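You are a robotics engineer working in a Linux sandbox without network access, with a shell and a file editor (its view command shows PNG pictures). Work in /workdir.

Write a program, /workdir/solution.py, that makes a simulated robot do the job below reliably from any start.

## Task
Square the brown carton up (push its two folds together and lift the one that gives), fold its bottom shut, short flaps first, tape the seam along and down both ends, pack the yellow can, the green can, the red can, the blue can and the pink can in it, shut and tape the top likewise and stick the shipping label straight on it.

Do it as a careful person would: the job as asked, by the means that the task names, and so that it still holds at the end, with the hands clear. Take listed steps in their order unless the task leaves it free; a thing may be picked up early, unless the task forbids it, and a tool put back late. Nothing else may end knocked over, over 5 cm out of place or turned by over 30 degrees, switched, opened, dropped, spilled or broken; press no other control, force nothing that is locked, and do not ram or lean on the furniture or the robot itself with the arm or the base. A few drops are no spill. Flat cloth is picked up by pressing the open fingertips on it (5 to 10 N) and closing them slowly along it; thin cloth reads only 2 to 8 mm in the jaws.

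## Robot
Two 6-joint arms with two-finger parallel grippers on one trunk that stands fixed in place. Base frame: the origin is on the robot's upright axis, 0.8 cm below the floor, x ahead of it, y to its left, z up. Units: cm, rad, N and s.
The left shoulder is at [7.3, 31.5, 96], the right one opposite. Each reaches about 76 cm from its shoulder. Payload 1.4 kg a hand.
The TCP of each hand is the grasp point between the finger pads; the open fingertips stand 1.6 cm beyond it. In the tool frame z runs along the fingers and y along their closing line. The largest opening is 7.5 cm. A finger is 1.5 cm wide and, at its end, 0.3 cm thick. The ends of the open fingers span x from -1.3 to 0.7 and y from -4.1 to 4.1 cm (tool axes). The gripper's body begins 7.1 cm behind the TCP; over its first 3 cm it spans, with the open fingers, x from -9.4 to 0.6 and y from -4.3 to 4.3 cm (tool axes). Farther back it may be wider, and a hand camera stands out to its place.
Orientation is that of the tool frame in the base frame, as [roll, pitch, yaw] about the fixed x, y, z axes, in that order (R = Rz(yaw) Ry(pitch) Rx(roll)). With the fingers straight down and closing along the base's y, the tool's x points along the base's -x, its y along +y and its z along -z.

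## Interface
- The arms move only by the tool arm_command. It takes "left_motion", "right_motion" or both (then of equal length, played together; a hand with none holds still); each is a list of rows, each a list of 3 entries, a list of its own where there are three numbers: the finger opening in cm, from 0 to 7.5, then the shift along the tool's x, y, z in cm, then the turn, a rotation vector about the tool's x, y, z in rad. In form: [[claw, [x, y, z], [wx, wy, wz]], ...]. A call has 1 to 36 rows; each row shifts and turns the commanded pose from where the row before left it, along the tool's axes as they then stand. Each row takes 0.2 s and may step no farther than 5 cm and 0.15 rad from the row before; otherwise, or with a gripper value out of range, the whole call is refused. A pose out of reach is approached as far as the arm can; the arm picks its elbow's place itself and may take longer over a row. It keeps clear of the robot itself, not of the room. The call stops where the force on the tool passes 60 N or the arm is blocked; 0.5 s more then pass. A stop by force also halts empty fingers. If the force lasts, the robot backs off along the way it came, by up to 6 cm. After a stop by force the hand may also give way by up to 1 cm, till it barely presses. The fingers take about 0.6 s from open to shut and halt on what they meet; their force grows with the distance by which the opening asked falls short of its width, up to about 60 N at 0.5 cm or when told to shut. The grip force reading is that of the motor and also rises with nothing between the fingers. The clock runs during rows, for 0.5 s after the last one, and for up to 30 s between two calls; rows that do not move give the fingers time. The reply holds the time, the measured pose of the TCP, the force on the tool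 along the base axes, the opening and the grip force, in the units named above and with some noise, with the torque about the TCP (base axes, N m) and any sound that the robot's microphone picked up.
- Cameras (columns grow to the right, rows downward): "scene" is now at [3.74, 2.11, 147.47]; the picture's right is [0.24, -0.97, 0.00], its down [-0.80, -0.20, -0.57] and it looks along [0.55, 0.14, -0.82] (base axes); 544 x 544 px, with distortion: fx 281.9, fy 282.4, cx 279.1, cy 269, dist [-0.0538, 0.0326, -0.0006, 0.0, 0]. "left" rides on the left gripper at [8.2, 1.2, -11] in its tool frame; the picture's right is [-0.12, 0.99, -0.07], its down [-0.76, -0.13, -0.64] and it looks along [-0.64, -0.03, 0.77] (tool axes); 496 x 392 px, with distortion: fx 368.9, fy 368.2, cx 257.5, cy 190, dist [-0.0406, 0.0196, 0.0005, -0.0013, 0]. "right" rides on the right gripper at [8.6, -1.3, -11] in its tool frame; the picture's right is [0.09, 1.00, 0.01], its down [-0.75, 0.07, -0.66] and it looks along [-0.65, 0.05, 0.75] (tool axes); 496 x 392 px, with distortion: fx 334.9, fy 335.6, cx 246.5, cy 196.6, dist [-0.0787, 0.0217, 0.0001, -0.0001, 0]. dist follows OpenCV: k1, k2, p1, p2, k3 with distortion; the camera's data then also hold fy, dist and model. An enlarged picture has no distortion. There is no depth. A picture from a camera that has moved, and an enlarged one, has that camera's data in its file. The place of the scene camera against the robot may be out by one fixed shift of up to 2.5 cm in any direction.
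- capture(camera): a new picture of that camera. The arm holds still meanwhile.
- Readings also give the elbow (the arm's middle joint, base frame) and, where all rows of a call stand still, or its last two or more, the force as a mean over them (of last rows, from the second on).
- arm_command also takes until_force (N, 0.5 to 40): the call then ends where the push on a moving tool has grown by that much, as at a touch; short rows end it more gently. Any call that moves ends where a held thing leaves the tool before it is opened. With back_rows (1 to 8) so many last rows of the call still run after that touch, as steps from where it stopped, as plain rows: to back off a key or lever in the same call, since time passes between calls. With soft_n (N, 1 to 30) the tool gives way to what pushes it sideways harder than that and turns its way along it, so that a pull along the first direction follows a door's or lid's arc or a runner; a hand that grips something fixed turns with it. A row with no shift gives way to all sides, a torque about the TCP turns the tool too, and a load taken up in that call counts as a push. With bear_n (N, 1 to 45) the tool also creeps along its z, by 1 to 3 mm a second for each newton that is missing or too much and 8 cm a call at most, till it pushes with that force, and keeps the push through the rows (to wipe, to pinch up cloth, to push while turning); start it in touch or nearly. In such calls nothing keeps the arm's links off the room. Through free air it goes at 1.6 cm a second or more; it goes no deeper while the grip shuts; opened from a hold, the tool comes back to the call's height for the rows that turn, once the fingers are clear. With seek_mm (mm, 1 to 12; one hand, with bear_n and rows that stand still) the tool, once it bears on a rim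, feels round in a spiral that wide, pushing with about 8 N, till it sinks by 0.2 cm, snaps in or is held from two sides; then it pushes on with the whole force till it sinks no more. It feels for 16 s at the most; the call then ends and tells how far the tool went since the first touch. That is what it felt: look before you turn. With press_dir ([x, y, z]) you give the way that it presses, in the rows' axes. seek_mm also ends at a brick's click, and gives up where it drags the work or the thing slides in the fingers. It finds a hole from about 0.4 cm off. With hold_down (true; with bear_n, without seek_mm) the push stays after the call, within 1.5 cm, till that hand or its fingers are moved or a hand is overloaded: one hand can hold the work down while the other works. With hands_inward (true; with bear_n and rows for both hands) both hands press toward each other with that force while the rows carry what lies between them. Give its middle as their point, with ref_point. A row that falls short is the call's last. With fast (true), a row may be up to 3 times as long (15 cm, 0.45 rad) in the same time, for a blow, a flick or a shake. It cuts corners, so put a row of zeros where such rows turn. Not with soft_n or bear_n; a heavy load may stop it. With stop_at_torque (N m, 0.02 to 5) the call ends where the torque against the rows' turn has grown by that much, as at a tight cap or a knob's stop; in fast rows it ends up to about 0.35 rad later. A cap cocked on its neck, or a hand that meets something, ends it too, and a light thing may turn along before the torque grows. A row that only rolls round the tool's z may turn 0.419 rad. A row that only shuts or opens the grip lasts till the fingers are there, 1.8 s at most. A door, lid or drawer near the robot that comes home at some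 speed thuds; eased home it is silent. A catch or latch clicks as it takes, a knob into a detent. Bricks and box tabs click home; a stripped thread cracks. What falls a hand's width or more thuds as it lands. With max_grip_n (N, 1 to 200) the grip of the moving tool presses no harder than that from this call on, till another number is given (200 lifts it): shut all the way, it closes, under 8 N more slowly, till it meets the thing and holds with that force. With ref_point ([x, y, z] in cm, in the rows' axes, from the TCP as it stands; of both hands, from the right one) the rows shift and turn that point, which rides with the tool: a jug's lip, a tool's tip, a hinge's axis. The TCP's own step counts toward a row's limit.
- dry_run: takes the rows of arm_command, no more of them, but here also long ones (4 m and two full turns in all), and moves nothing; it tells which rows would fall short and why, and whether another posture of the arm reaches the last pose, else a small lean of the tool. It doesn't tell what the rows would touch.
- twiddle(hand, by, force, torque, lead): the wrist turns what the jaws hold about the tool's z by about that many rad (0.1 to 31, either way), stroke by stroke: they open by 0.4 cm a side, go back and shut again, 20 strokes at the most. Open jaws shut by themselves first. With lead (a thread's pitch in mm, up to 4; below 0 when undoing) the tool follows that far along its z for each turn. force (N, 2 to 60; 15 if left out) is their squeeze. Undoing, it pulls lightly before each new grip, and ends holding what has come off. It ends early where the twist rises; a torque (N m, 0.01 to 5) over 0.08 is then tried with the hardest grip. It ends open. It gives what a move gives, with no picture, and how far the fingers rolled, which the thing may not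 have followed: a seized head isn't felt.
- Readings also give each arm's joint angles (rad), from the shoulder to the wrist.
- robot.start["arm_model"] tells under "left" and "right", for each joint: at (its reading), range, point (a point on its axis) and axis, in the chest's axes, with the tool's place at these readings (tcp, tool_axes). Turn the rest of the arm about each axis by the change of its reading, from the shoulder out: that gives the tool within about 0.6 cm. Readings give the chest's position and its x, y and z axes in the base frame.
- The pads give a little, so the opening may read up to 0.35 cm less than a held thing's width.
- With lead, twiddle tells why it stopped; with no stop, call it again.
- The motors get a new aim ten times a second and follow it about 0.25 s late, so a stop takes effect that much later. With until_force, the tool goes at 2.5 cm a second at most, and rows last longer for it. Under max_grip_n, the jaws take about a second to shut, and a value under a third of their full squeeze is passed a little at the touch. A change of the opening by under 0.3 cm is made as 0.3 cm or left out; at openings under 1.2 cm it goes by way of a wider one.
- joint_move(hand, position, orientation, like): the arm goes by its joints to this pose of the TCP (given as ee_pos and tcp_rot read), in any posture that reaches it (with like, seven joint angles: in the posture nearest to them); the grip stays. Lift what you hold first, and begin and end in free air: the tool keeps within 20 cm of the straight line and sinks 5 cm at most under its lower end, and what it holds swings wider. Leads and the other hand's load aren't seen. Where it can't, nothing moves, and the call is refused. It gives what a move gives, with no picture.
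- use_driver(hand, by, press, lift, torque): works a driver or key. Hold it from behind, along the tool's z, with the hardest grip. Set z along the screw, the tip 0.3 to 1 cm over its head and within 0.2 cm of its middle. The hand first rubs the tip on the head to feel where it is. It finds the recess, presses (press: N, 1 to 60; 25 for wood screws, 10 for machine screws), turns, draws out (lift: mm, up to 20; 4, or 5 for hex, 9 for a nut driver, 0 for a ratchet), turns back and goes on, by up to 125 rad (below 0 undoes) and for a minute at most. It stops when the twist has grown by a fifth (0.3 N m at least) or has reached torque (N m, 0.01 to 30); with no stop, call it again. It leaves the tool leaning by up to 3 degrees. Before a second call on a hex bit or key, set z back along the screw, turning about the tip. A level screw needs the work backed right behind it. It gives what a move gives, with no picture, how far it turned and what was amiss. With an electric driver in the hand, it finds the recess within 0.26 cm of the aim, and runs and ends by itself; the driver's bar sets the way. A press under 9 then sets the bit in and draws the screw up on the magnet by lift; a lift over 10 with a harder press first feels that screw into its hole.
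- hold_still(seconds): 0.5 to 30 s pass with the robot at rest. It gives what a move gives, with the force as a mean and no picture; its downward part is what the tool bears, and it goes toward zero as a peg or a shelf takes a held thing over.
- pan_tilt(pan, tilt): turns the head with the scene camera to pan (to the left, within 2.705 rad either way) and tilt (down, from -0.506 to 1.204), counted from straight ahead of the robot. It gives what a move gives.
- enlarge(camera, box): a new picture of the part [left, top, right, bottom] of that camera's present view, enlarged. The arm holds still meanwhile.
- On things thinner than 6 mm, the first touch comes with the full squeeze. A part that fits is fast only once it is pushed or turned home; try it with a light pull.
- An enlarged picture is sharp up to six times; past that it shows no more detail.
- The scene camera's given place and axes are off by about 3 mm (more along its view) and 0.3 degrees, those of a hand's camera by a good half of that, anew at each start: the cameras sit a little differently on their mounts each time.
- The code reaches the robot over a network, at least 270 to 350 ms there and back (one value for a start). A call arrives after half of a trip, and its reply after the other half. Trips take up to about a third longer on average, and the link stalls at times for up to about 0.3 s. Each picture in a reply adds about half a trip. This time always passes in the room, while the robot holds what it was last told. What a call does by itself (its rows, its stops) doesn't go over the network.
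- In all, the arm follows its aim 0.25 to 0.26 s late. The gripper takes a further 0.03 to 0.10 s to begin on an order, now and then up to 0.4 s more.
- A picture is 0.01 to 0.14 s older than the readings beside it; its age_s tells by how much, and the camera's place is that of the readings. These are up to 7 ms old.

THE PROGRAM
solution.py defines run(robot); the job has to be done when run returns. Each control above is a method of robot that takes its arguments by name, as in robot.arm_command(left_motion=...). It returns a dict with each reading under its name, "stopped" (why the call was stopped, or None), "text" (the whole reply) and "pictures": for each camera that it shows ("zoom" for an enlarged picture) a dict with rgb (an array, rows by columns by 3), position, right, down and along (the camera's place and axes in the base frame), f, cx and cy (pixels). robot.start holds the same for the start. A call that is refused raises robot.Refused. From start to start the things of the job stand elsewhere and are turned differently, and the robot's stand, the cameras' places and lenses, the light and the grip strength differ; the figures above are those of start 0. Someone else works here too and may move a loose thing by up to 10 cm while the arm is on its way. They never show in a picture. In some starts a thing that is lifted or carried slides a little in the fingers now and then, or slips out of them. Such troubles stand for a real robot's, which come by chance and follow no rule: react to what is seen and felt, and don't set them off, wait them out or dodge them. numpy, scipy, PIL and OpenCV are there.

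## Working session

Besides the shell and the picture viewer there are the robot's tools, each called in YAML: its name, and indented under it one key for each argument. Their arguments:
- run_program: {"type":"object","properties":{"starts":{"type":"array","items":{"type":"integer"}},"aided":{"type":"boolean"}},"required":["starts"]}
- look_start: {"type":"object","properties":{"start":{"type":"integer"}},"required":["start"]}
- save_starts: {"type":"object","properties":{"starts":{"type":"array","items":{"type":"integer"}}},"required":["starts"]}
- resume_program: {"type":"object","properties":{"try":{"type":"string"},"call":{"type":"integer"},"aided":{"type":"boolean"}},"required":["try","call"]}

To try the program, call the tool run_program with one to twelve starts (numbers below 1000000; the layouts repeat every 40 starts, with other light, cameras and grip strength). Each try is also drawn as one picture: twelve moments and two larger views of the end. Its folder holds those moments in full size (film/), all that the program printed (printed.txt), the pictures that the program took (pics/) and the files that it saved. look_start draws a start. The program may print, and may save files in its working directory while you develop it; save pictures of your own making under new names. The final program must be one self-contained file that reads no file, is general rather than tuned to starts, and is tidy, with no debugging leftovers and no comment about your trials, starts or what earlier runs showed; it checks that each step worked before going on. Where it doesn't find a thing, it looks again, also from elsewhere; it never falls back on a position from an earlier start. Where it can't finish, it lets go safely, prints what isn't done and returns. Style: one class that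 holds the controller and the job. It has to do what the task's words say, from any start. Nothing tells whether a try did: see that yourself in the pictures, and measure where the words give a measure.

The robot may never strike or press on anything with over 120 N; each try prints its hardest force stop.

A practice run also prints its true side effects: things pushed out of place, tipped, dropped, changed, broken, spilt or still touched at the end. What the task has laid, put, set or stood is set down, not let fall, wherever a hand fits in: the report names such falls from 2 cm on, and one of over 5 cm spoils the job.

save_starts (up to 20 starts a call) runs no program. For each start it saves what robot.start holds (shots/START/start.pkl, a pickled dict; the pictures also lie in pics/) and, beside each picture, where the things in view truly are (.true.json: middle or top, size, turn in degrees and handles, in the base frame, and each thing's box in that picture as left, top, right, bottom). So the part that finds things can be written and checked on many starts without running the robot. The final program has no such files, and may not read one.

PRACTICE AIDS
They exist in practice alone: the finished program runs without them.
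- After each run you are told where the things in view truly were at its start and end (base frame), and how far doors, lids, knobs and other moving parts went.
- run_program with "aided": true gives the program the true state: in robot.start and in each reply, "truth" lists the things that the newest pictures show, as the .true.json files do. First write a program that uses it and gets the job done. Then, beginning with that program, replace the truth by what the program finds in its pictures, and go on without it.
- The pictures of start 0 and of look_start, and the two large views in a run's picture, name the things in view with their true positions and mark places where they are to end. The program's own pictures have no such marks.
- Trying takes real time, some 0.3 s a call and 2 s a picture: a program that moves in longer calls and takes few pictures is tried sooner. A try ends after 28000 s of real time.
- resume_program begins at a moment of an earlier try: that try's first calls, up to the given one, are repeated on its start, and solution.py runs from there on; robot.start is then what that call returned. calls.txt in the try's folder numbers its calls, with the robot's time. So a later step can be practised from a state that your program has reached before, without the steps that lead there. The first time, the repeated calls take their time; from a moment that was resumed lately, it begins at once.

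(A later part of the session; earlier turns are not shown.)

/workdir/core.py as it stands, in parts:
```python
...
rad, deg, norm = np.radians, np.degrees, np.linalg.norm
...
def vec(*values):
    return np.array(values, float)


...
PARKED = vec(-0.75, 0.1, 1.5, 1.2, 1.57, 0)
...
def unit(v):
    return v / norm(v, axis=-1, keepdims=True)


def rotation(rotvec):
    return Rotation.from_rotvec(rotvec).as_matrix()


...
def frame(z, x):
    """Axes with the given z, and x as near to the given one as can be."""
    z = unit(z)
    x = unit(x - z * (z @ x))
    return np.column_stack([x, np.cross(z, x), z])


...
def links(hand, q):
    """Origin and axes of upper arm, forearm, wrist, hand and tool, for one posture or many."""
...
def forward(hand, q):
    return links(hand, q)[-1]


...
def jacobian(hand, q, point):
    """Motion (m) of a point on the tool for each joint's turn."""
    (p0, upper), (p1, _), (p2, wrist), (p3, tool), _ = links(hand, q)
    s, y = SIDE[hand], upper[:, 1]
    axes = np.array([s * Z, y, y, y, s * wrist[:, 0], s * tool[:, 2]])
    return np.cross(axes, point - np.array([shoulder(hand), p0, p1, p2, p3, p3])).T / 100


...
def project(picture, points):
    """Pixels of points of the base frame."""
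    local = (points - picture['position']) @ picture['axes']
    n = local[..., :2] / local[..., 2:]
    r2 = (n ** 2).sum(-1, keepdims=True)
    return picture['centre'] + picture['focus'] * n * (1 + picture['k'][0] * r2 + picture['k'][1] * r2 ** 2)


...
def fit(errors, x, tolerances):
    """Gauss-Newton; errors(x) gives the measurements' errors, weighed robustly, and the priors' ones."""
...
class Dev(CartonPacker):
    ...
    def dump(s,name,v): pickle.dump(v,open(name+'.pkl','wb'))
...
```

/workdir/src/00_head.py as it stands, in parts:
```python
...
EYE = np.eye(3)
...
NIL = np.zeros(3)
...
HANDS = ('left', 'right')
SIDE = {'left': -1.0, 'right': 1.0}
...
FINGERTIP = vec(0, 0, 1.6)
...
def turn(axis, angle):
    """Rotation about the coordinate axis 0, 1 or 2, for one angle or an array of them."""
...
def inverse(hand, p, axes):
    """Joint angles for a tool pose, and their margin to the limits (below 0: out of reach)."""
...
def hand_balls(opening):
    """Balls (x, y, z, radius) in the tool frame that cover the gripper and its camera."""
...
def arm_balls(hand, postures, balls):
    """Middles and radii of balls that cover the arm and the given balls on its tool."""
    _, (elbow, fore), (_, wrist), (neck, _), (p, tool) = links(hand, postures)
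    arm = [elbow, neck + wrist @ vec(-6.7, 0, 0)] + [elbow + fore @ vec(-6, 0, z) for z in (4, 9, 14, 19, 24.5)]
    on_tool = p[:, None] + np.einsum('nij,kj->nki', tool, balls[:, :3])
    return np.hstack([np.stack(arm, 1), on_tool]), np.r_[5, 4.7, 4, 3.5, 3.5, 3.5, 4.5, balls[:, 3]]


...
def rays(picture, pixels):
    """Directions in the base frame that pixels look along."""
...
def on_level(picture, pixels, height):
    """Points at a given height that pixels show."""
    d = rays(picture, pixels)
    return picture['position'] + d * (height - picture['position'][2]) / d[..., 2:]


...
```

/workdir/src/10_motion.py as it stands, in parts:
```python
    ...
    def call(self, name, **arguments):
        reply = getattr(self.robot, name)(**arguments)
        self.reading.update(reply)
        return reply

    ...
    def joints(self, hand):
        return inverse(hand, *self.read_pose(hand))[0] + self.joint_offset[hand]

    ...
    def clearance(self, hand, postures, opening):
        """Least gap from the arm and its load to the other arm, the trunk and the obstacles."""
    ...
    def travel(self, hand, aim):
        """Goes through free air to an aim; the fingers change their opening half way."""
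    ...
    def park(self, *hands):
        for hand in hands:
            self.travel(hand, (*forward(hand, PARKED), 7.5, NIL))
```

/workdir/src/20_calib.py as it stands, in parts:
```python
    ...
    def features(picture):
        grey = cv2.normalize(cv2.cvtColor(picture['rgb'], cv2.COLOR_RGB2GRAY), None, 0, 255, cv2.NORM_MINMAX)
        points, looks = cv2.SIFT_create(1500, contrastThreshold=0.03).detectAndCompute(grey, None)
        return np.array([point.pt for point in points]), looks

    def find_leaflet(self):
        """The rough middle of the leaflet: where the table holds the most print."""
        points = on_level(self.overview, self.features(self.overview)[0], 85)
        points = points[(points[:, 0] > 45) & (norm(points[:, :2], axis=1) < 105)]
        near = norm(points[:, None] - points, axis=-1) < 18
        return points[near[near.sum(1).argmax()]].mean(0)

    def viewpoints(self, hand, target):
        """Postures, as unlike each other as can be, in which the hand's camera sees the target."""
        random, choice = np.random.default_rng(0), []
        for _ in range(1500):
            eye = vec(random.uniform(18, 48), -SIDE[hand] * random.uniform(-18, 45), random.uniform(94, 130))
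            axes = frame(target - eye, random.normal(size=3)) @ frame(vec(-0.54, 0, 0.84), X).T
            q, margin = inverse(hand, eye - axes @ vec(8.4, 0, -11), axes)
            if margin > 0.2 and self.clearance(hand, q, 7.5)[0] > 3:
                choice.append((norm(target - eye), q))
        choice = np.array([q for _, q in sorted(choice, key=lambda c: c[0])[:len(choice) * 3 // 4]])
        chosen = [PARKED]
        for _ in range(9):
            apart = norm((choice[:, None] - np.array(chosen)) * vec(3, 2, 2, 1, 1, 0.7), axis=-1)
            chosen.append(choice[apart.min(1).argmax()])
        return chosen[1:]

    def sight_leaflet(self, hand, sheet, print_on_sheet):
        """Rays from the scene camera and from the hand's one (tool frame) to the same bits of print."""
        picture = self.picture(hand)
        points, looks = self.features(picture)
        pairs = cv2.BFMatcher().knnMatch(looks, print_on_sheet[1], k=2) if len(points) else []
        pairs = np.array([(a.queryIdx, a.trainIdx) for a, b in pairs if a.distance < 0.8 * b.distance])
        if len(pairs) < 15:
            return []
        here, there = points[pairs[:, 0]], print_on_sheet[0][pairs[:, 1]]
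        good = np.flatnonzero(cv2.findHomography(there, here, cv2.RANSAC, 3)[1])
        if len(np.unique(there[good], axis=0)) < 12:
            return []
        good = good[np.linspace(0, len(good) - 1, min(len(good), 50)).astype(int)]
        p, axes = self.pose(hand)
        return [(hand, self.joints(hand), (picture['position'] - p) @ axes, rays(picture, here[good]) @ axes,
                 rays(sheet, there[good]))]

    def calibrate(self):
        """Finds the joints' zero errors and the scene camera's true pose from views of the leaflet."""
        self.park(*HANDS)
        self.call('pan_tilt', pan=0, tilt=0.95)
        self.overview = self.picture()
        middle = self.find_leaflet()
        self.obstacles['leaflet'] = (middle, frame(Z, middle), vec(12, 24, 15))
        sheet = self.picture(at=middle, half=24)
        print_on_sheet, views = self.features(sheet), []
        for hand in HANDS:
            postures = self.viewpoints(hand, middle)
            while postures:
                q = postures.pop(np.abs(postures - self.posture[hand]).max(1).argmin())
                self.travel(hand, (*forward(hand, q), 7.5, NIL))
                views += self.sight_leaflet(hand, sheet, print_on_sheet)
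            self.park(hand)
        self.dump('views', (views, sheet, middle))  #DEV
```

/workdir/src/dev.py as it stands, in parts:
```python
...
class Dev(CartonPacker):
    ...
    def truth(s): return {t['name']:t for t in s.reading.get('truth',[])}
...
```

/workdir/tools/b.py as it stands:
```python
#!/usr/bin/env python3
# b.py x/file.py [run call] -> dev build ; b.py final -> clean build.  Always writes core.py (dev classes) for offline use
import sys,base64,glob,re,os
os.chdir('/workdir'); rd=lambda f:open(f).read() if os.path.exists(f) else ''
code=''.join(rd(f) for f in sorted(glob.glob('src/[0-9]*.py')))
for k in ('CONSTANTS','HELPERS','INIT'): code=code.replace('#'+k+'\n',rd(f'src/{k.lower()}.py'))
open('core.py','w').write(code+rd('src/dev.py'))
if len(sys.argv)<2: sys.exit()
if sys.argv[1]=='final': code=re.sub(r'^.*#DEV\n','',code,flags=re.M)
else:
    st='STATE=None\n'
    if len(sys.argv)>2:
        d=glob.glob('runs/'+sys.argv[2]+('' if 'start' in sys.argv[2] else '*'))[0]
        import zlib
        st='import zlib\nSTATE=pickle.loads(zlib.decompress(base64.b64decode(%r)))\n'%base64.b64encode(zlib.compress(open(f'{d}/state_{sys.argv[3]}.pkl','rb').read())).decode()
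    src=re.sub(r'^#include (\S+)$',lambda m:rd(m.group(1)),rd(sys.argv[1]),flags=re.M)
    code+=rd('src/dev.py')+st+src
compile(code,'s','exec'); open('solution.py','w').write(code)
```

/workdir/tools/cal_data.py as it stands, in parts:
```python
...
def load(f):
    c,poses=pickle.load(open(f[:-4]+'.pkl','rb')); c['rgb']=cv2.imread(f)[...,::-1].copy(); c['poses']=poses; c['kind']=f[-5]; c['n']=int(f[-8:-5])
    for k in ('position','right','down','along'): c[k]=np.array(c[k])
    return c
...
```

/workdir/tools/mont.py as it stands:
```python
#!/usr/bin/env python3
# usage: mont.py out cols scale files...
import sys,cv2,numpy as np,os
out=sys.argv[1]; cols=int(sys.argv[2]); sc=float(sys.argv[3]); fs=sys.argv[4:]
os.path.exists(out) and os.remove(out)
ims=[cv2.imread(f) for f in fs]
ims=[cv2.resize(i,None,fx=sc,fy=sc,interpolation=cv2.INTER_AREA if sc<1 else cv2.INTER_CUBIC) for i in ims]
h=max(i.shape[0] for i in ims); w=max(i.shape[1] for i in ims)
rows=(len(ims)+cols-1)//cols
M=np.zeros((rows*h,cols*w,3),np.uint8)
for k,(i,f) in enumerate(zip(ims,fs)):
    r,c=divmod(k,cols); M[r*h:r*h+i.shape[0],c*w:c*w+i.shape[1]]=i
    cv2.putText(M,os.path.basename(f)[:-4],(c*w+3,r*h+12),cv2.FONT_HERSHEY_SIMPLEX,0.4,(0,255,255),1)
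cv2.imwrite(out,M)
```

```bash
cd /workdir; python3 -c "
import pickle,glob
for d in sorted(glob.glob('runs/064*')):
    v,sh,m=pickle.load(open(d+'/views.pkl','rb')); print(d,m.round(),[(a[0][0],len(a[3])) for a in v])
"; tools/mont.py /tmp/m.jpg 7 0.4 runs/064_start17/p*.jpg
```

```text
runs/064_start10 [79.  8. 85.] [('l', 50), ('l', 50), ('l', 50), ('l', 50), ('l', 50), ('l', 50), ('l', 50), ('l', 50), ('l', 50), ('r', 50), ('r', 50), ('r', 50), ('r', 50), ('r', 50), ('r', 50), ('r', 50), ('r', 50), ('r', 41)]
runs/064_start17 [82. 30. 85.] [('l', 50), ('l', 50), ('l', 46), ('l', 50), ('l', 47), ('l', 50), ('l', 50), ('l', 50), ('l', 50), ('r', 38), ('r', 39), ('r', 50), ('r', 45), ('r', 32), ('r', 50), ('r', 37), ('r', 47), ('r', 50)]
runs/064_start18 [75. -8. 85.] [('l', 50), ('l', 50), ('l', 50), ('l', 50), ('l', 50), ('l', 50), ('l', 50), ('l', 50), ('l', 33), ('r', 50), ('r', 50), ('r', 50), ('r', 50), ('r', 50), ('r', 43), ('r', 50), ('r', 50), ('r', 50)]
runs/064_start2 [ 63. -45.  85.] [('l', 24), ('l', 50), ('l', 16), ('l', 29), ('l', 50), ('l', 49), ('l', 30), ('l', 50), ('r', 50), ('r', 50), ('r', 50), ('r', 50), ('r', 50), ('r', 50), ('r', 50), ('r', 50), ('r', 50)]
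runs/064_start3 [79. 21. 85.] [('l', 50), ('l', 50), ('l', 50), ('l', 50), ('l', 50), ('l', 50), ('l', 50), ('l', 50), ('l', 50), ('r', 50), ('r', 50), ('r', 50), ('r', 50), ('r', 50), ('r', 50), ('r', 50), ('r', 50), ('r', 50)]
```

View /tmp/m.jpg

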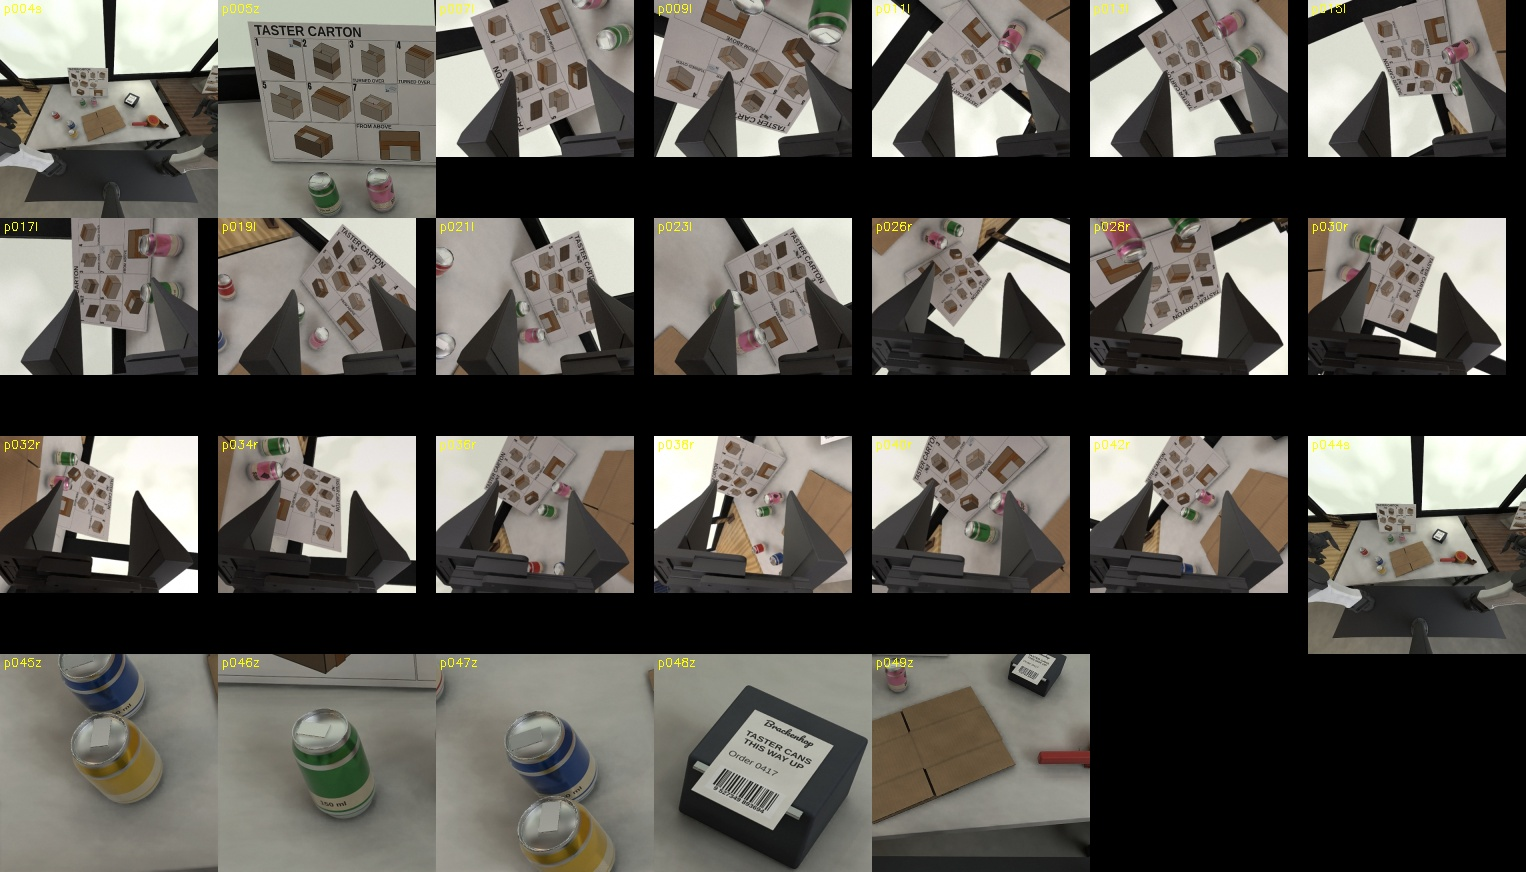

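```bash
cd /workdir; cat > tools/o.py <<'E'
import sys,glob,os; sys.path.insert(0,'/workdir'); os.environ['OMP_NUM_THREADS']='1'
from core import *
def rundir(r=None): return sorted(glob.glob('/workdir/runs/*'),key=os.path.getmtime)[-1] if r is None else glob.glob('/workdir/runs/'+str(r).zfill(3)+('' if 'start' in str(r) else '_*'))[0]
def loadf(f):
    c=pickle.load(open(f[:-4]+'.pkl','rb')); c['rgb']=cv2.imread(f)[...,::-1].copy(); t=os.path.dirname(f)+'/truth_'+os.path.basename(f)[1:-5]+'.json'
    c['truth']={a['name']:a for a in json.load(open(t))} if os.path.exists(t) else {}; return c
def loadp(run,n): return loadf(glob.glob(rundir(run)+'/p%03d?.jpg'%n)[0])
def shot_truth(k):
    return {t['name']:t for f in glob.glob(f'/workdir/shots/{k}/pics/*.true.json') for t in json.load(open(f))['things']}
def draw(im,c,P,col=(0,255,255),r=1):
    for u in project(c,np.array(P)).reshape(-1,2): cv2.circle(im,(int(u[0]*8),int(u[1]*8)),r*8,col,-1,cv2.LINE_AA,3)
def sheet(ims,cols,size=None,f='/tmp/m.jpg'):
    ims=[cv2.resize(i,size,interpolation=cv2.INTER_AREA) for i in ims] if size else list(ims); ims+=[ims[0]*0]*(-len(ims)%cols)
    cv2.imwrite(f,np.vstack([np.hstack(ims[i:i+cols]) for i in range(0,len(ims),cols)]))
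E
cat > /tmp/c.py <<'E'
import sys; sys.path[:0]=['tools']
from o import *
import time
def solve(views,sheet,middle,extra):
    n=len(views); sig=np.r_[np.tile(rad([1.2,1.2,1.2,3,3,3]),2),[1.2]*3,[rad(0.3)]*3,8,0.5,0.5,np.full(6*n,rad(0.15)),[rad(0.3*extra)]*9]
    F=frame(middle-sheet['position'],Z); dist=norm(middle-sheet['position']); base=[]
    for i,(h,q,*_) in enumerate(views):
        prev=views[i-1][1] if i and views[i-1][0]==h else PARKED; L=links(h,q); com=(L[3][0]+L[4][0])/2
        g=-jacobian(h,q,com)[2]; base.append((-np.clip((q-prev)*30,-1,1),np.r_[0,g[1]/0.3+0.8*np.sin(q[1]),g[2]/0.3,g[3]/0.15,0,0]))
    def errors(x):
        v=x*sig; eye=sheet['position']+v[12:15]; Rs=rotation(v[15:18]); nrm=F@vec(v[19],v[20],1); out=[]
        for i,(h,q,c,d,ds) in enumerate(views):
            p,R=forward(h,q+v[6*(h=='right'):][:6]+v[21+6*i:][:6]+v[-9:-3]*base[i][0]+np.r_[0,v[-3:],0,0]*base[i][1]); ds=ds@Rs.T
            P=eye+ds*((dist+v[18])/(ds@nrm))[:,None]; out.append((unit(P-p-R@c)-d@R.T).ravel()*700)
        return np.concatenate(out),x
    x=fit(errors,np.zeros(len(sig)),[100,50,20,5,2,1.5,1.5]); v=x*sig
    return v,np.median(np.abs(errors(x)[0])),deg(v[21:-9]).reshape(-1,6).std(0)
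for st in (18,3,10,17,2):
    a=pickle.load(open(f'runs/064_start{st}/views.pkl','rb'))
    for extra in (0,1):
        t=time.time(); v,e,sd=solve(*a,extra); print(st,'L',deg(v[:6]).round(1),'R',deg(v[6:12]).round(1),'S',v[12:15].round(1),deg(v[15:18]).round(1),'e %.2f'%e,sd,deg(v[-9:]) if extra else round(time.time()-t))
        pickle.dump(v,open(f'/tmp/v{st}_{extra}.pkl','wb'))
E
python3 /tmp/c.py
```

```text
18 L [ 0.7 -0.3  0.7  2.   2.4 -4.8] R [ 0.7  0.5 -0.2  2.3  1.1  2.9] S [-0.6 -0.6  1.3] [-0.   0.6  0. ] e 0.32 [0.1  0.08 0.09 0.08 0.13 0.1 ] 1
18 L [ 0.8 -0.6  0.8  1.9  2.4 -4.7] R [ 0.8  0.3 -0.2  2.2  1.1  3. ] S [-0.5 -0.5  1.3] [-0.1  0.7  0.1] e 0.32 [0.07 0.06 0.09 0.08 0.07 0.09] [ 0.12  0.05 -0.   -0.    0.18  0.09  0.21  0.05  0.16]
3 L [ 0.9  0.6  0.5 -1.2  2.   0.2] R [ 0.5  0.8  0.  -1.8  1.5 -4.6] S [ 1.2 -0.7  0.4] [ 0.2  0.5 -0. ] e 0.32 [0.19 0.07 0.09 0.08 0.13 0.11] 1
3 L [ 0.9  0.4  0.4 -1.3  1.9  0.3] R [ 0.6  0.5 -0.  -1.8  1.6 -4.6] S [ 1.3 -0.6  0.5] [ 0.1  0.6 -0. ] e 0.32 [0.15 0.06 0.07 0.08 0.1  0.1 ] [ 0.2  -0.02 -0.12 -0.04  0.17 -0.04  0.27 -0.01  0.21]
10 L [-0.8  1.  -0.7  4.6 -0.5 -0.5] R [ 1.1 -0.1  0.4  1.1  1.1 -1.8] S [-0.4  0.2  1.5] [-0.   0.3  0.6] e 0.30 [0.11 0.1  0.09 0.09 0.11 0.12] 1
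10 L [-0.8  0.9 -0.9  4.4 -0.6 -0.5] R [ 1.1 -0.2  0.1  1.   1.  -1.7] S [-0.2  0.2  1.3] [-0.   0.5  0.6] e 0.30 [0.06 0.07 0.08 0.08 0.06 0.1 ] [0.19 0.05 0.04 0.03 0.16 0.05 0.23 0.12 0.3 ]
17 L [-0.1  1.2 -0.2  0.1 -0.7 -1.3] R [-0.1  1.3 -0.5 -0.6 -0.  -6.9] S [ 0.4 -0.5  0.2] [-0.1  0.6  0.5] e 0.36 [0.1  0.07 0.04 0.04 0.09 0.11] 1
17 L [-0.   0.8 -0.1  0.2 -0.6 -1.2] R [ 0.   0.8 -0.6 -0.6  0.1 -6.8] S [ 0.3 -0.5  0.2] [-0.2  0.5  0.6] e 0.36 [0.08 0.04 0.04 0.04 0.08 0.09] [ 0.15  0.13 -0.01  0.07  0.1   0.1   0.25 -0.02  0.1 ]
2 L [-1.6  2.6 -1.8  5.3  1.1 -4. ] R [ 1.8  0.3  0.9 -1.2  1.5  1.4] S [-0.2  0.8  0.8] [-0.1  1.   0.9] e 0.31 [0.12 0.07 0.06 0.07 0.08 0.09] 1
2 L [-1.6  2.4 -1.9  5.4  1.  -3.9] R [ 1.8  0.2  0.9 -1.2  1.6  1.4] S [-0.1  0.9  0.8] [-0.1  1.   0.9] e 0.30 [0.08 0.05 0.05 0.05 0.06 0.07] [ 0.16 -0.05 -0.06 -0.    0.1   0.04  0.13 -0.03  0.23]
```

```bash
cd /workdir; cat > /tmp/d.py <<'E'
import sys; sys.path[:0]=['tools']
from o import *
ims=[]
for st in (18,3,10):
    v=pickle.load(open(f'/tmp/v{st}_0.pkl','rb'))
    for i,f in enumerate(sorted(glob.glob(f'runs/063_start{st}/p*z.jpg'))[6:]):
        r,poses=pickle.load(open(f[:-4]+'.pkl','rb')); im=cv2.imread(f); h=HANDS[i>=9]
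        c={'position':vec(*r['position']),'axes':frame(vec(*r['along']),vec(*r['right'])),'focus':vec(r['f'],r['f']),'centre':vec(r['cx'],r['cy']),'k':(0,0)}
        p,R=poses[h]; draw(im,c,p+R@FINGERTIP,(0,0,255),3); c['position']=c['position']+v[12:15]; c['axes']=rotation(v[15:18])@c['axes']
        p,R=forward(h,inverse(h,p,R)[0]+v[6*(h=='right'):][:6]); draw(im,c,[p+R@FINGERTIP,p],(0,255,0),3); u=project(c,p+R@FINGERTIP).astype(int)
        ims.append(cv2.convertScaleAbs(im[u[1]-75:u[1]+75,u[0]-75:u[0]+75],alpha=1.5))
sheet(ims,9)
for st in (18,3,10,17):
    v=pickle.load(open(f'/tmp/v{st}_0.pkl','rb')); c=loadp(f'064_start{st}',48); t=c['truth']['shipping label']; g=c['rgb'].mean(2); u=project(c,vec(*t['centre']))
    m=cv2.morphologyEx((g>0.6*np.percentile(g,99)).astype(np.uint8),cv2.MORPH_CLOSE,np.ones((9,9))); cs=[k for k in cv2.findContours(m,cv2.RETR_LIST,1)[0] if cv2.pointPolygonTest(k,(272,272),False)>0 and cv2.contourArea(k)>20000]
    k=min(cs,key=cv2.contourArea)[:,0]; out=[]
    for j in (0,1):
        P=on_level(c,k,t['centre'][2]); M=cv2.moments(P[:,:2].astype(np.float32)); out.append(vec(M['m10'],M['m01'])/M['m00']-t['centre'][:2]); c['position']=c['position']+v[12:15]; c['axes']=rotation(v[15:18])@c['axes']
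    print(st,out)
E
python3 /tmp/d.py
```

```text
18 [array([ 3.06, -2.72]), array([ 2.45, -3.91])]
3 [array([-1.46,  0.6 ]), array([-0.98,  0.19])]
10 [array([ 2.9 , -2.81]), array([ 3.33, -2.91])]
17 [array([-0.4 ,  0.18]), array([-0.78,  0.15])]
```

View /tmp/m.jpg

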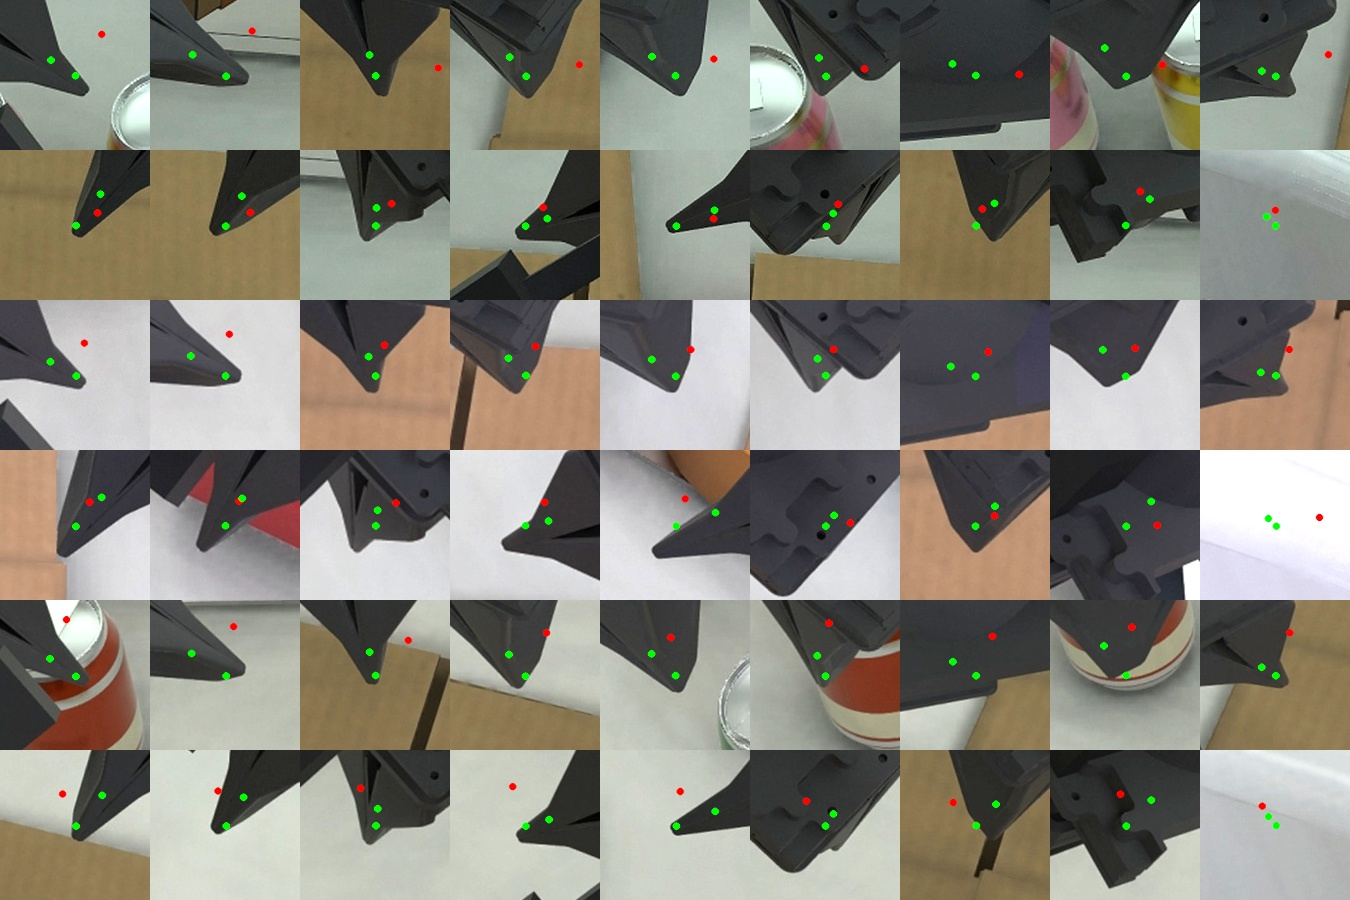

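```bash
cd /workdir; cat > /tmp/d.py <<'E'
import sys; sys.path[:0]=['tools']
from o import *
def rect(c,o,ex,ey,n,res):
    j,i=np.meshgrid(np.arange(n)-n/2,np.arange(n)-n/2); uv=project(c,o+j[...,None]/res*ex+i[...,None]/res*ey).astype(np.float32)
    im=cv2.convertScaleAbs(cv2.remap(c['rgb'],uv[...,0],uv[...,1],cv2.INTER_CUBIC)[...,::-1],alpha=1.3); cv2.drawMarker(im,(n//2,n//2),(0,255,0),0,20); return im
ims=[]
for st in (18,3,10,17):
    v=pickle.load(open(f'/tmp/v{st}_0.pkl','rb')); T=shot_truth(st)
    for n,k in zip((45,46,47,48,49),('yellow can','green can','blue can','shipping label','brown carton')):
        c=loadp(f'064_start{st}',n); c['position']=c['position']+v[12:15]; c['axes']=rotation(v[15:18])@c['axes']; t=T[k]; P=vec(*t['centre']); ex=turn(2,rad(t['yaw']))@X; ey=np.cross(Z,ex)
        if 'can' in k: im=rect(c,P+t['size'][2]/2*Z,-Y,-X,170,20); cv2.circle(im,(85,85),int(t['size'][0]*10),(0,255,0),1); ims.append(im)
        elif 'label' in k: im=rect(c,P,ex,-ey,170,12); cv2.rectangle(im,(85-46,85-68),(85+46,85+68),(0,255,0),1); ims.append(im)
        else: ims+=[rect(c,P+a*ex+b*ey+0.8*Z,ex,-ey,170,20) for a in (-10.6,25.6) for b in (-13.1,13.1)]
sheet(ims,8)
E
python3 /tmp/d.py
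```

```text
Traceback (most recent call last):
  File "/tmp/d.py", line 10, in <module>
    c=loadp(f'064_start{st}',n); c['position']=c['position']+v[12:15]; c['axes']=rotation(v[15:18])@c['axes']; t=T[k]; P=vec(*t['centre']); ex=turn(2,rad(t['yaw']))@X; ey=np.cross(Z,ex)
                                                                                                                 ~^^^
KeyError: 'shipping label'
```

View /tmp/m.jpg

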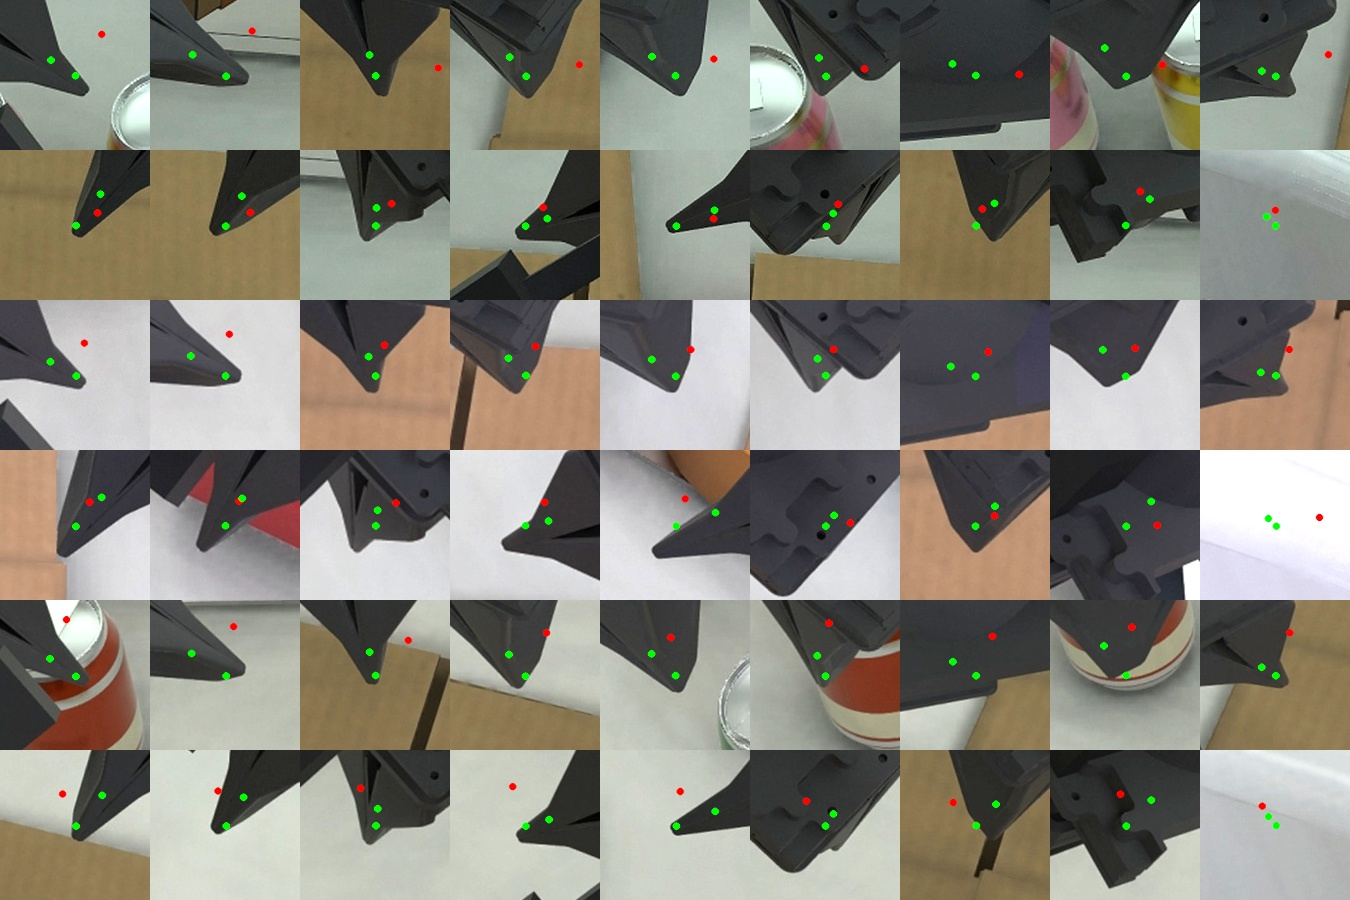

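```bash
cd /workdir; rm /tmp/m.jpg; sed -i "s/T=shot_truth(st)/T=loadp(f'064_start{st}',44)['truth']|shot_truth(st)/" /tmp/d.py; python3 /tmp/d.py
```

```text
(no output)
```

View /tmp/m.jpg

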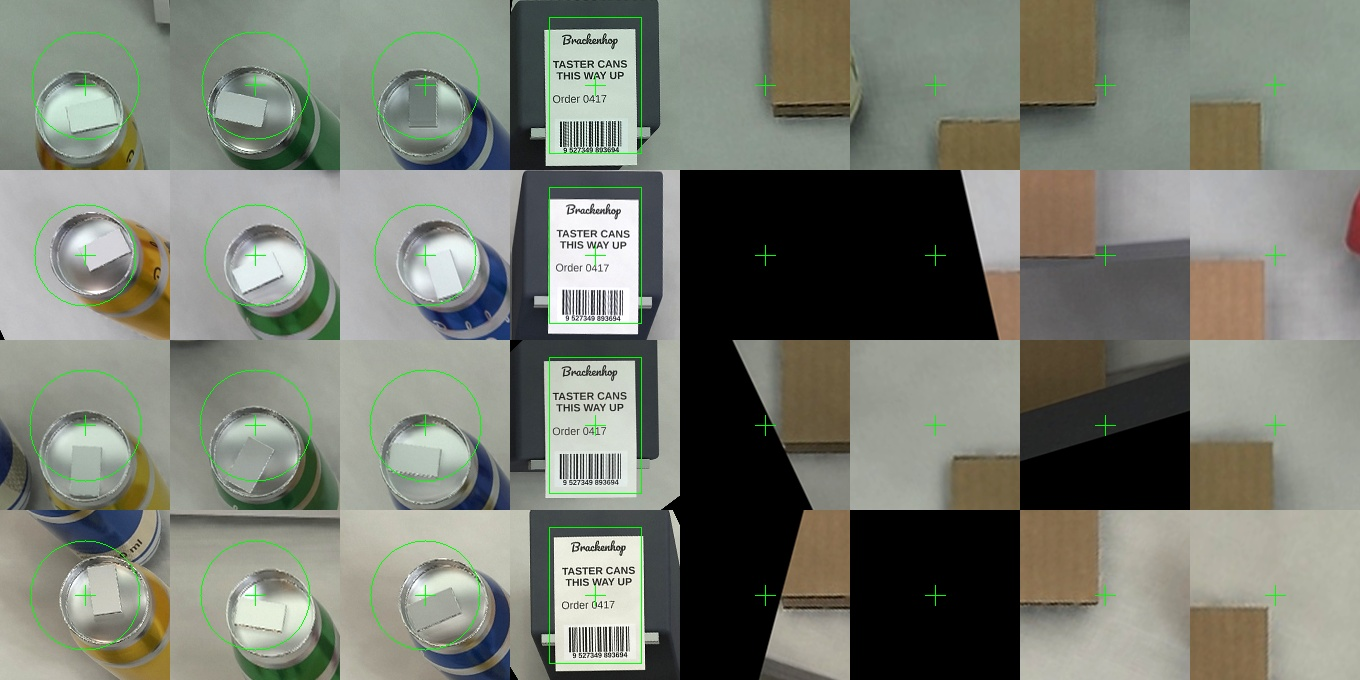

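```bash
cd /workdir; cat > /tmp/c.py <<'E'
import sys; sys.path[:0]=['tools']
from o import *
def solve(views,sheet,middle,foc,sag,mount):
    n=len(views); B=dict(q=np.tile(rad([1.2,1.2,1.2,3,3,3]),2),s=np.r_[[1.2]*3,[rad(0.3)]*3],pl=vec(8,.5,.5),e=np.full(6*n,rad(0.1)),sag=np.full(3,rad(sag)),m=np.tile([.2*mount]*3+[rad(.2*mount)]*3,2),f=np.full(3,foc)); sig=np.concatenate(list(B.values()))
    F=frame(middle-sheet['position'],Z); dist=norm(middle-sheet['position']); base=[]
    for i,(h,q,*_) in enumerate(views):
        prev=views[i-1][1] if i and views[i-1][0]==h else PARKED; L=links(h,q); com=(L[3][0]+L[4][0])/2
        g=-jacobian(h,q,com)[2]; base.append((-np.clip((q-prev)*30,-1,1)*rad([.17,.04,0,0,.15,.05]),np.r_[0,g[1]/0.3+0.8*np.sin(q[1]),g[2]/0.3,g[3]/0.15,0,0]))
    un=lambda x:dict(zip(B,np.split(x*sig,np.cumsum([len(b) for b in B.values()]))))
    A=vec(-.645,0,.764); As=sheet['axes'][:,2]
    def errors(x):
        v=un(x); eye=sheet['position']+v['s'][:3]; Rs=rotation(v['s'][3:]); nrm=F@vec(*v['pl'][1:],1); out=[]
        for i,(h,q,c,d,ds) in enumerate(views):
            k=int(h=='right'); m=v['m'][6*k:][:6]
            p,R=forward(h,q+v['q'][6*k:][:6]+v['e'][6*i:][:6]+base[i][0]+np.r_[0,v['sag'],0,0]*base[i][1]); ds=(ds+v['f'][2]*np.outer(ds@As,As))@Rs.T; d=unit(d+v['f'][k]*np.outer(d@A,A))
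            P=eye+ds*((dist+v['pl'][0])/(ds@nrm))[:,None]; out.append((unit(P-p-R@(c+m[:3]))-d@(R@rotation(m[3:])).T).ravel()*700)
        return np.concatenate(out),x
    x=fit(errors,np.zeros(len(sig)),[100,50,20,5,2,1.5,1.5]); e=errors(x)[0]
    return un(x),np.log1p((e/1.5)**2).sum()*2.25,x@x
for st in (18,3,10,17,2):
    a=pickle.load(open(f'runs/064_start{st}/views.pkl','rb'))
    for o in ((0,0.5,1),(0.015,0.5,1)):
        v,e,p=solve(*a,*o); print(st,'S',v['s'][:3].round(1),deg(v['s'][3:]).round(1),'cost %.0f %.0f'%(e,p),'sag',deg(v['sag']),'f%',v['f']*100,'m',v['m'][:3],v['m'][6:9],deg(v['q'][[1,2,3,7,8,9]]).round(1))
print({k:v for k,v in a[1].items() if k!='rgb'},a[1]['rgb'].shape); c=loadp('064_start2',4); print(c['axes'],c['focus'],c['centre'])
E
python3 /tmp/c.py
```

```text
18 S [-0.4 -0.6  1.2] [ 0.1  0.6 -0.2] cost 1224 34 sag [0.18 0.07 0.27] f% [-0.  0. -0.] m [0.17 0.16 0.12] [ 0.01  0.06 -0.07] [-0.1  0.4  1.7  0.6 -0.4  2.2]
18 S [-0.3 -0.7  1. ] [ 0.1  0.6 -0.2] cost 1220 36 sag [0.18 0.06 0.27] f% [0.42 0.67 0.2 ] m [0.17 0.16 0.16] [ 0.07  0.05 -0.11] [-0.1  0.4  1.7  0.6 -0.4  2.2]
3 S [ 1.5 -0.7  0.3] [-0.   0.5 -0.2] cost 1152 50 sag [0.26 0.01 0.3 ] f% [0. 0. 0.] m [0.12 0.19 0.41] [-0.14 -0.09 -0.04] [ 0.4  0.3 -1.3  0.3  0.  -1.7]
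3 S [ 1.9 -0.5  0.1] [-0.   0.6 -0.2] cost 1142 52 sag [0.25 0.03 0.28] f% [0.96 0.86 0.37] m [0.19 0.18 0.37] [-0.12 -0.1  -0.02] [ 0.4  0.3 -1.3  0.4  0.1 -1.7]
10 S [-0.2  0.   1.3] [0.  0.4 0.3] cost 1010 41 sag [0.24 0.21 0.36] f% [ 0. -0.  0.] m [-0.07  0.04  0.25] [ 0.14 -0.12 -0.09] [ 1.  -1.1  4.3 -0.  -0.   0.9]
10 S [0.6 0.2 0.4] [0.  0.4 0.3] cost 997 41 sag [0.24 0.22 0.32] f% [ 1.37  1.15 -0.13] m [0.04 0.04 0.23] [ 0.14 -0.12 -0.05] [ 1.1 -1.1  4.3 -0.   0.   0.9]
17 S [ 0.5 -0.5  0.1] [-0.2  0.6  0.7] cost 1238 33 sag [ 0.15 -0.03  0.37] f% [0. 0. 0.] m [ 0.23 -0.11  0.07] [0.02 0.11 0.14] [ 1.1 -0.1 -0.   1.  -0.5 -0.7]
17 S [ 1.3  0.1 -1.1] [-0.3  0.5  0.7] cost 1226 36 sag [ 0.17 -0.03  0.35] f% [ 0.69  1.38 -0.91] m [ 0.23 -0.1   0.11] [0.12 0.06 0.03] [ 0.9  0.1  0.   0.9 -0.4 -0.7]
2 S [-0.1  0.9  1.1] [-0.1  1.1  0.7] cost 928 56 sag [ 0.23 -0.07  0.41] f% [0. 0. 0.] m [-0.12  0.12  0.18] [ 0.2  -0.03 -0.16] [ 1.6 -1.4  5.4  0.3  0.8 -1.3]
2 S [0.6 0.3 0.3] [-0.1  1.2  0.6] cost 914 53 sag [ 0.24 -0.02  0.31] f% [2.1  0.58 0.15] m [0.12 0.08 0.05] [0.03 0.   0.11] [ 1.4 -1.3  5.5  0.2  0.9 -1.2]
{'position': array([  4.12,   0.  , 147.59]), 'axes': array([[ 0.  , -0.81,  0.58],
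       [-1.  , -0.  ,  0.  ],
       [-0.  , -0.58, -0.81]]), 'focus': array([952.4, 952.4]), 'centre': array([-235.2,  401.7]), 'k': (0, 0)} (544, 544, 3)
[[ 0.   -0.81  0.58]
 [-1.   -0.    0.  ]
 [ 0.   -0.58 -0.81]] [231.4 231.2] [267.9 271.8]
```

```bash
cd /workdir; python3 - <<'E'
s=open('src/20_calib.py').read()
a=s.index('    def viewpoints'); b=s.index('    def sight_leaflet'); c=s.index('    def calibrate')
s=s[:a]+'''    def tour(self, hand, poses, opening, stops):
        """Visits some of the poses, as unlike each other as can be, and yields at each."""
        choice = np.array([q for q, margin in (inverse(hand, *pose) for pose in poses) if margin > 0.2])
        choice = choice[self.clearance(hand, choice, opening) > 3]
        chosen = [PARKED]
        for _ in range(min(stops, len(choice))):
            apart = norm((choice[:, None] - np.array(chosen)) * vec(3, 2, 2, 1, 1, 0.7), axis=-1)
            chosen.append(choice[apart.min(1).argmax()])
        del chosen[0]
        while chosen:
            q = chosen.pop(np.abs(chosen - self.posture[hand]).max(1).argmin())
            self.travel(hand, (*forward(hand, q), opening, NIL))
            yield

    @staticmethod
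    def poses_facing(hand, target):
        """Poses in which the hand's camera sees the target."""
        random = np.random.default_rng(0)
        for _ in range(1500):
            eye = random.uniform((18, -18, 94), (48, 40, 128)) * vec(1, -SIDE[hand], 1)
            axes = frame(target - eye, random.normal(size=3)) @ frame(vec(-0.54, 0, 0.84), X).T
            yield eye - axes @ vec(8.4, 0, -11), axes

    def poses_showing_tip(self, hand):
        """Poses in which the scene camera sees the shut fingers' tip against a light ground."""
        random, eye = np.random.default_rng(0), self.overview['position']
        brightness = self.overview['rgb'].max(2)
        light = cv2.erode(brightness, np.ones((21, 21))) > 0.5 * self.white.max()
        for _ in range(2500):
            tip = random.uniform((26, -12, 88), (52, 26, 103)) * vec(1, -SIDE[hand], 1)
            axes = frame(vec(0, 0.5 * SIDE[hand], -1) + 0.6 * random.normal(size=3), random.normal(size=3))
            sight, pose = unit(tip - eye), (tip - axes @ FINGERTIP, axes)
            column, row = project(self.overview, tip).astype(int)
            q, margin = inverse(hand, *pose)
            if margin > 0.2 and light[row, column] and abs(sight @ axes[:, 2]) < 0.75:
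                points, radii = arm_balls(hand, q[None], hand_balls(0))
                off = norm(np.cross(points[0] - tip - 1.5 * axes[:, 2], sight), axis=1)
                if (off > radii + 1)[radii > 1.55].all():
                    yield pose

    def sight_tip(self, hand):
        """The ray from the scene camera to the shut fingers' tip."""
        p, axes = self.pose(hand)
        picture = self.picture(at=p + axes @ FINGERTIP, half=5)
        root, end = project(picture, np.array([p, p + axes @ FINGERTIP]))
        brightness = cv2.GaussianBlur(picture['rgb'].max(2), (0, 0), 1.5)
        dark = brightness < np.percentile(brightness, (3, 80)) @ (0.6, 0.4)
        _, parts, sizes, _ = cv2.connectedComponentsWithStats(opened(dark, 9))
        if len(sizes) < 2:
            return []
        pixels = np.argwhere(parts == 1 + sizes[1:, 4].argmax())[:, ::-1]
        along = pixels @ unit(end - root)
        return [(hand, self.joints(hand), rays(picture, pixels[along > along.max() - 10].mean(0)))]

'''+s[b:c]+'''    def calibrate(self):
        """Finds the joints' zero errors and the scene camera's true pose from views of leaflet and fingertips."""
        self.park(*HANDS)
        self.call('pan_tilt', pan=0, tilt=0.95)
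        self.overview = self.picture()
        self.white = np.median(plan_view(self.overview, vec(50, 0, 74), EYE, (20, 55), 1).reshape(-1, 3), axis=0)
        middle = self.find_leaflet()
        self.obstacles['leaflet'] = (middle, frame(Z, middle), vec(12, 24, 15))
        sheet = self.picture(at=middle, half=24)
        print_on_sheet, views, tips = self.features(sheet), [], []
        for hand in HANDS:
            for _ in self.tour(hand, self.poses_facing(hand, middle), 7.5, 7):
                views += self.sight_leaflet(hand, sheet, print_on_sheet)
            for _ in self.tour(hand, self.poses_showing_tip(hand), 0, 10):
                tips += self.sight_tip(hand)
            self.park(hand)
        self.dump('views', (views, tips, sheet, middle))  #DEV
'''
open('src/20_calib.py','w').write(s)
open('src/helpers.py','w').write('''

def plan_view(picture, middle, axes, half, density):
    """The picture laid on the plane of the first two axes; columns run along the first, rows along the second."""
    a, b = (np.arange(-round(h * density), round(h * density) + 1) / density for h in half)
    pixels = project(picture, middle + a[None, :, None] * axes[:, 0] + b[:, None, None] * axes[:, 1])
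    return cv2.remap(picture['rgb'], pixels.astype(np.float32), None, cv2.INTER_LINEAR)


def opened(mask, size):
    """The mask without what is thinner than size."""
    disc = cv2.getStructuringElement(cv2.MORPH_ELLIPSE, (size, size))
    return cv2.morphologyEx(mask.astype(np.uint8), cv2.MORPH_OPEN, disc)
''')
E
cat > x/cal.py <<'E'
def run(robot):
    s=Dev(robot); s.calibrate(); s.picture()
    for k,t in s.truth().items():
        if 'can' in k or k=='shipping label': s.picture(at=vec(*t['centre']),half=9)
        if k=='red tape gun': s.picture(at=vec(*t['centre']),half=20)
        if k=='brown carton': s.picture(at=vec(*t['centre'])+turn(2,rad(t['yaw']))@X*7.5,half=26)
E
tools/b.py x/cal.py
```

```text
(no output)
```

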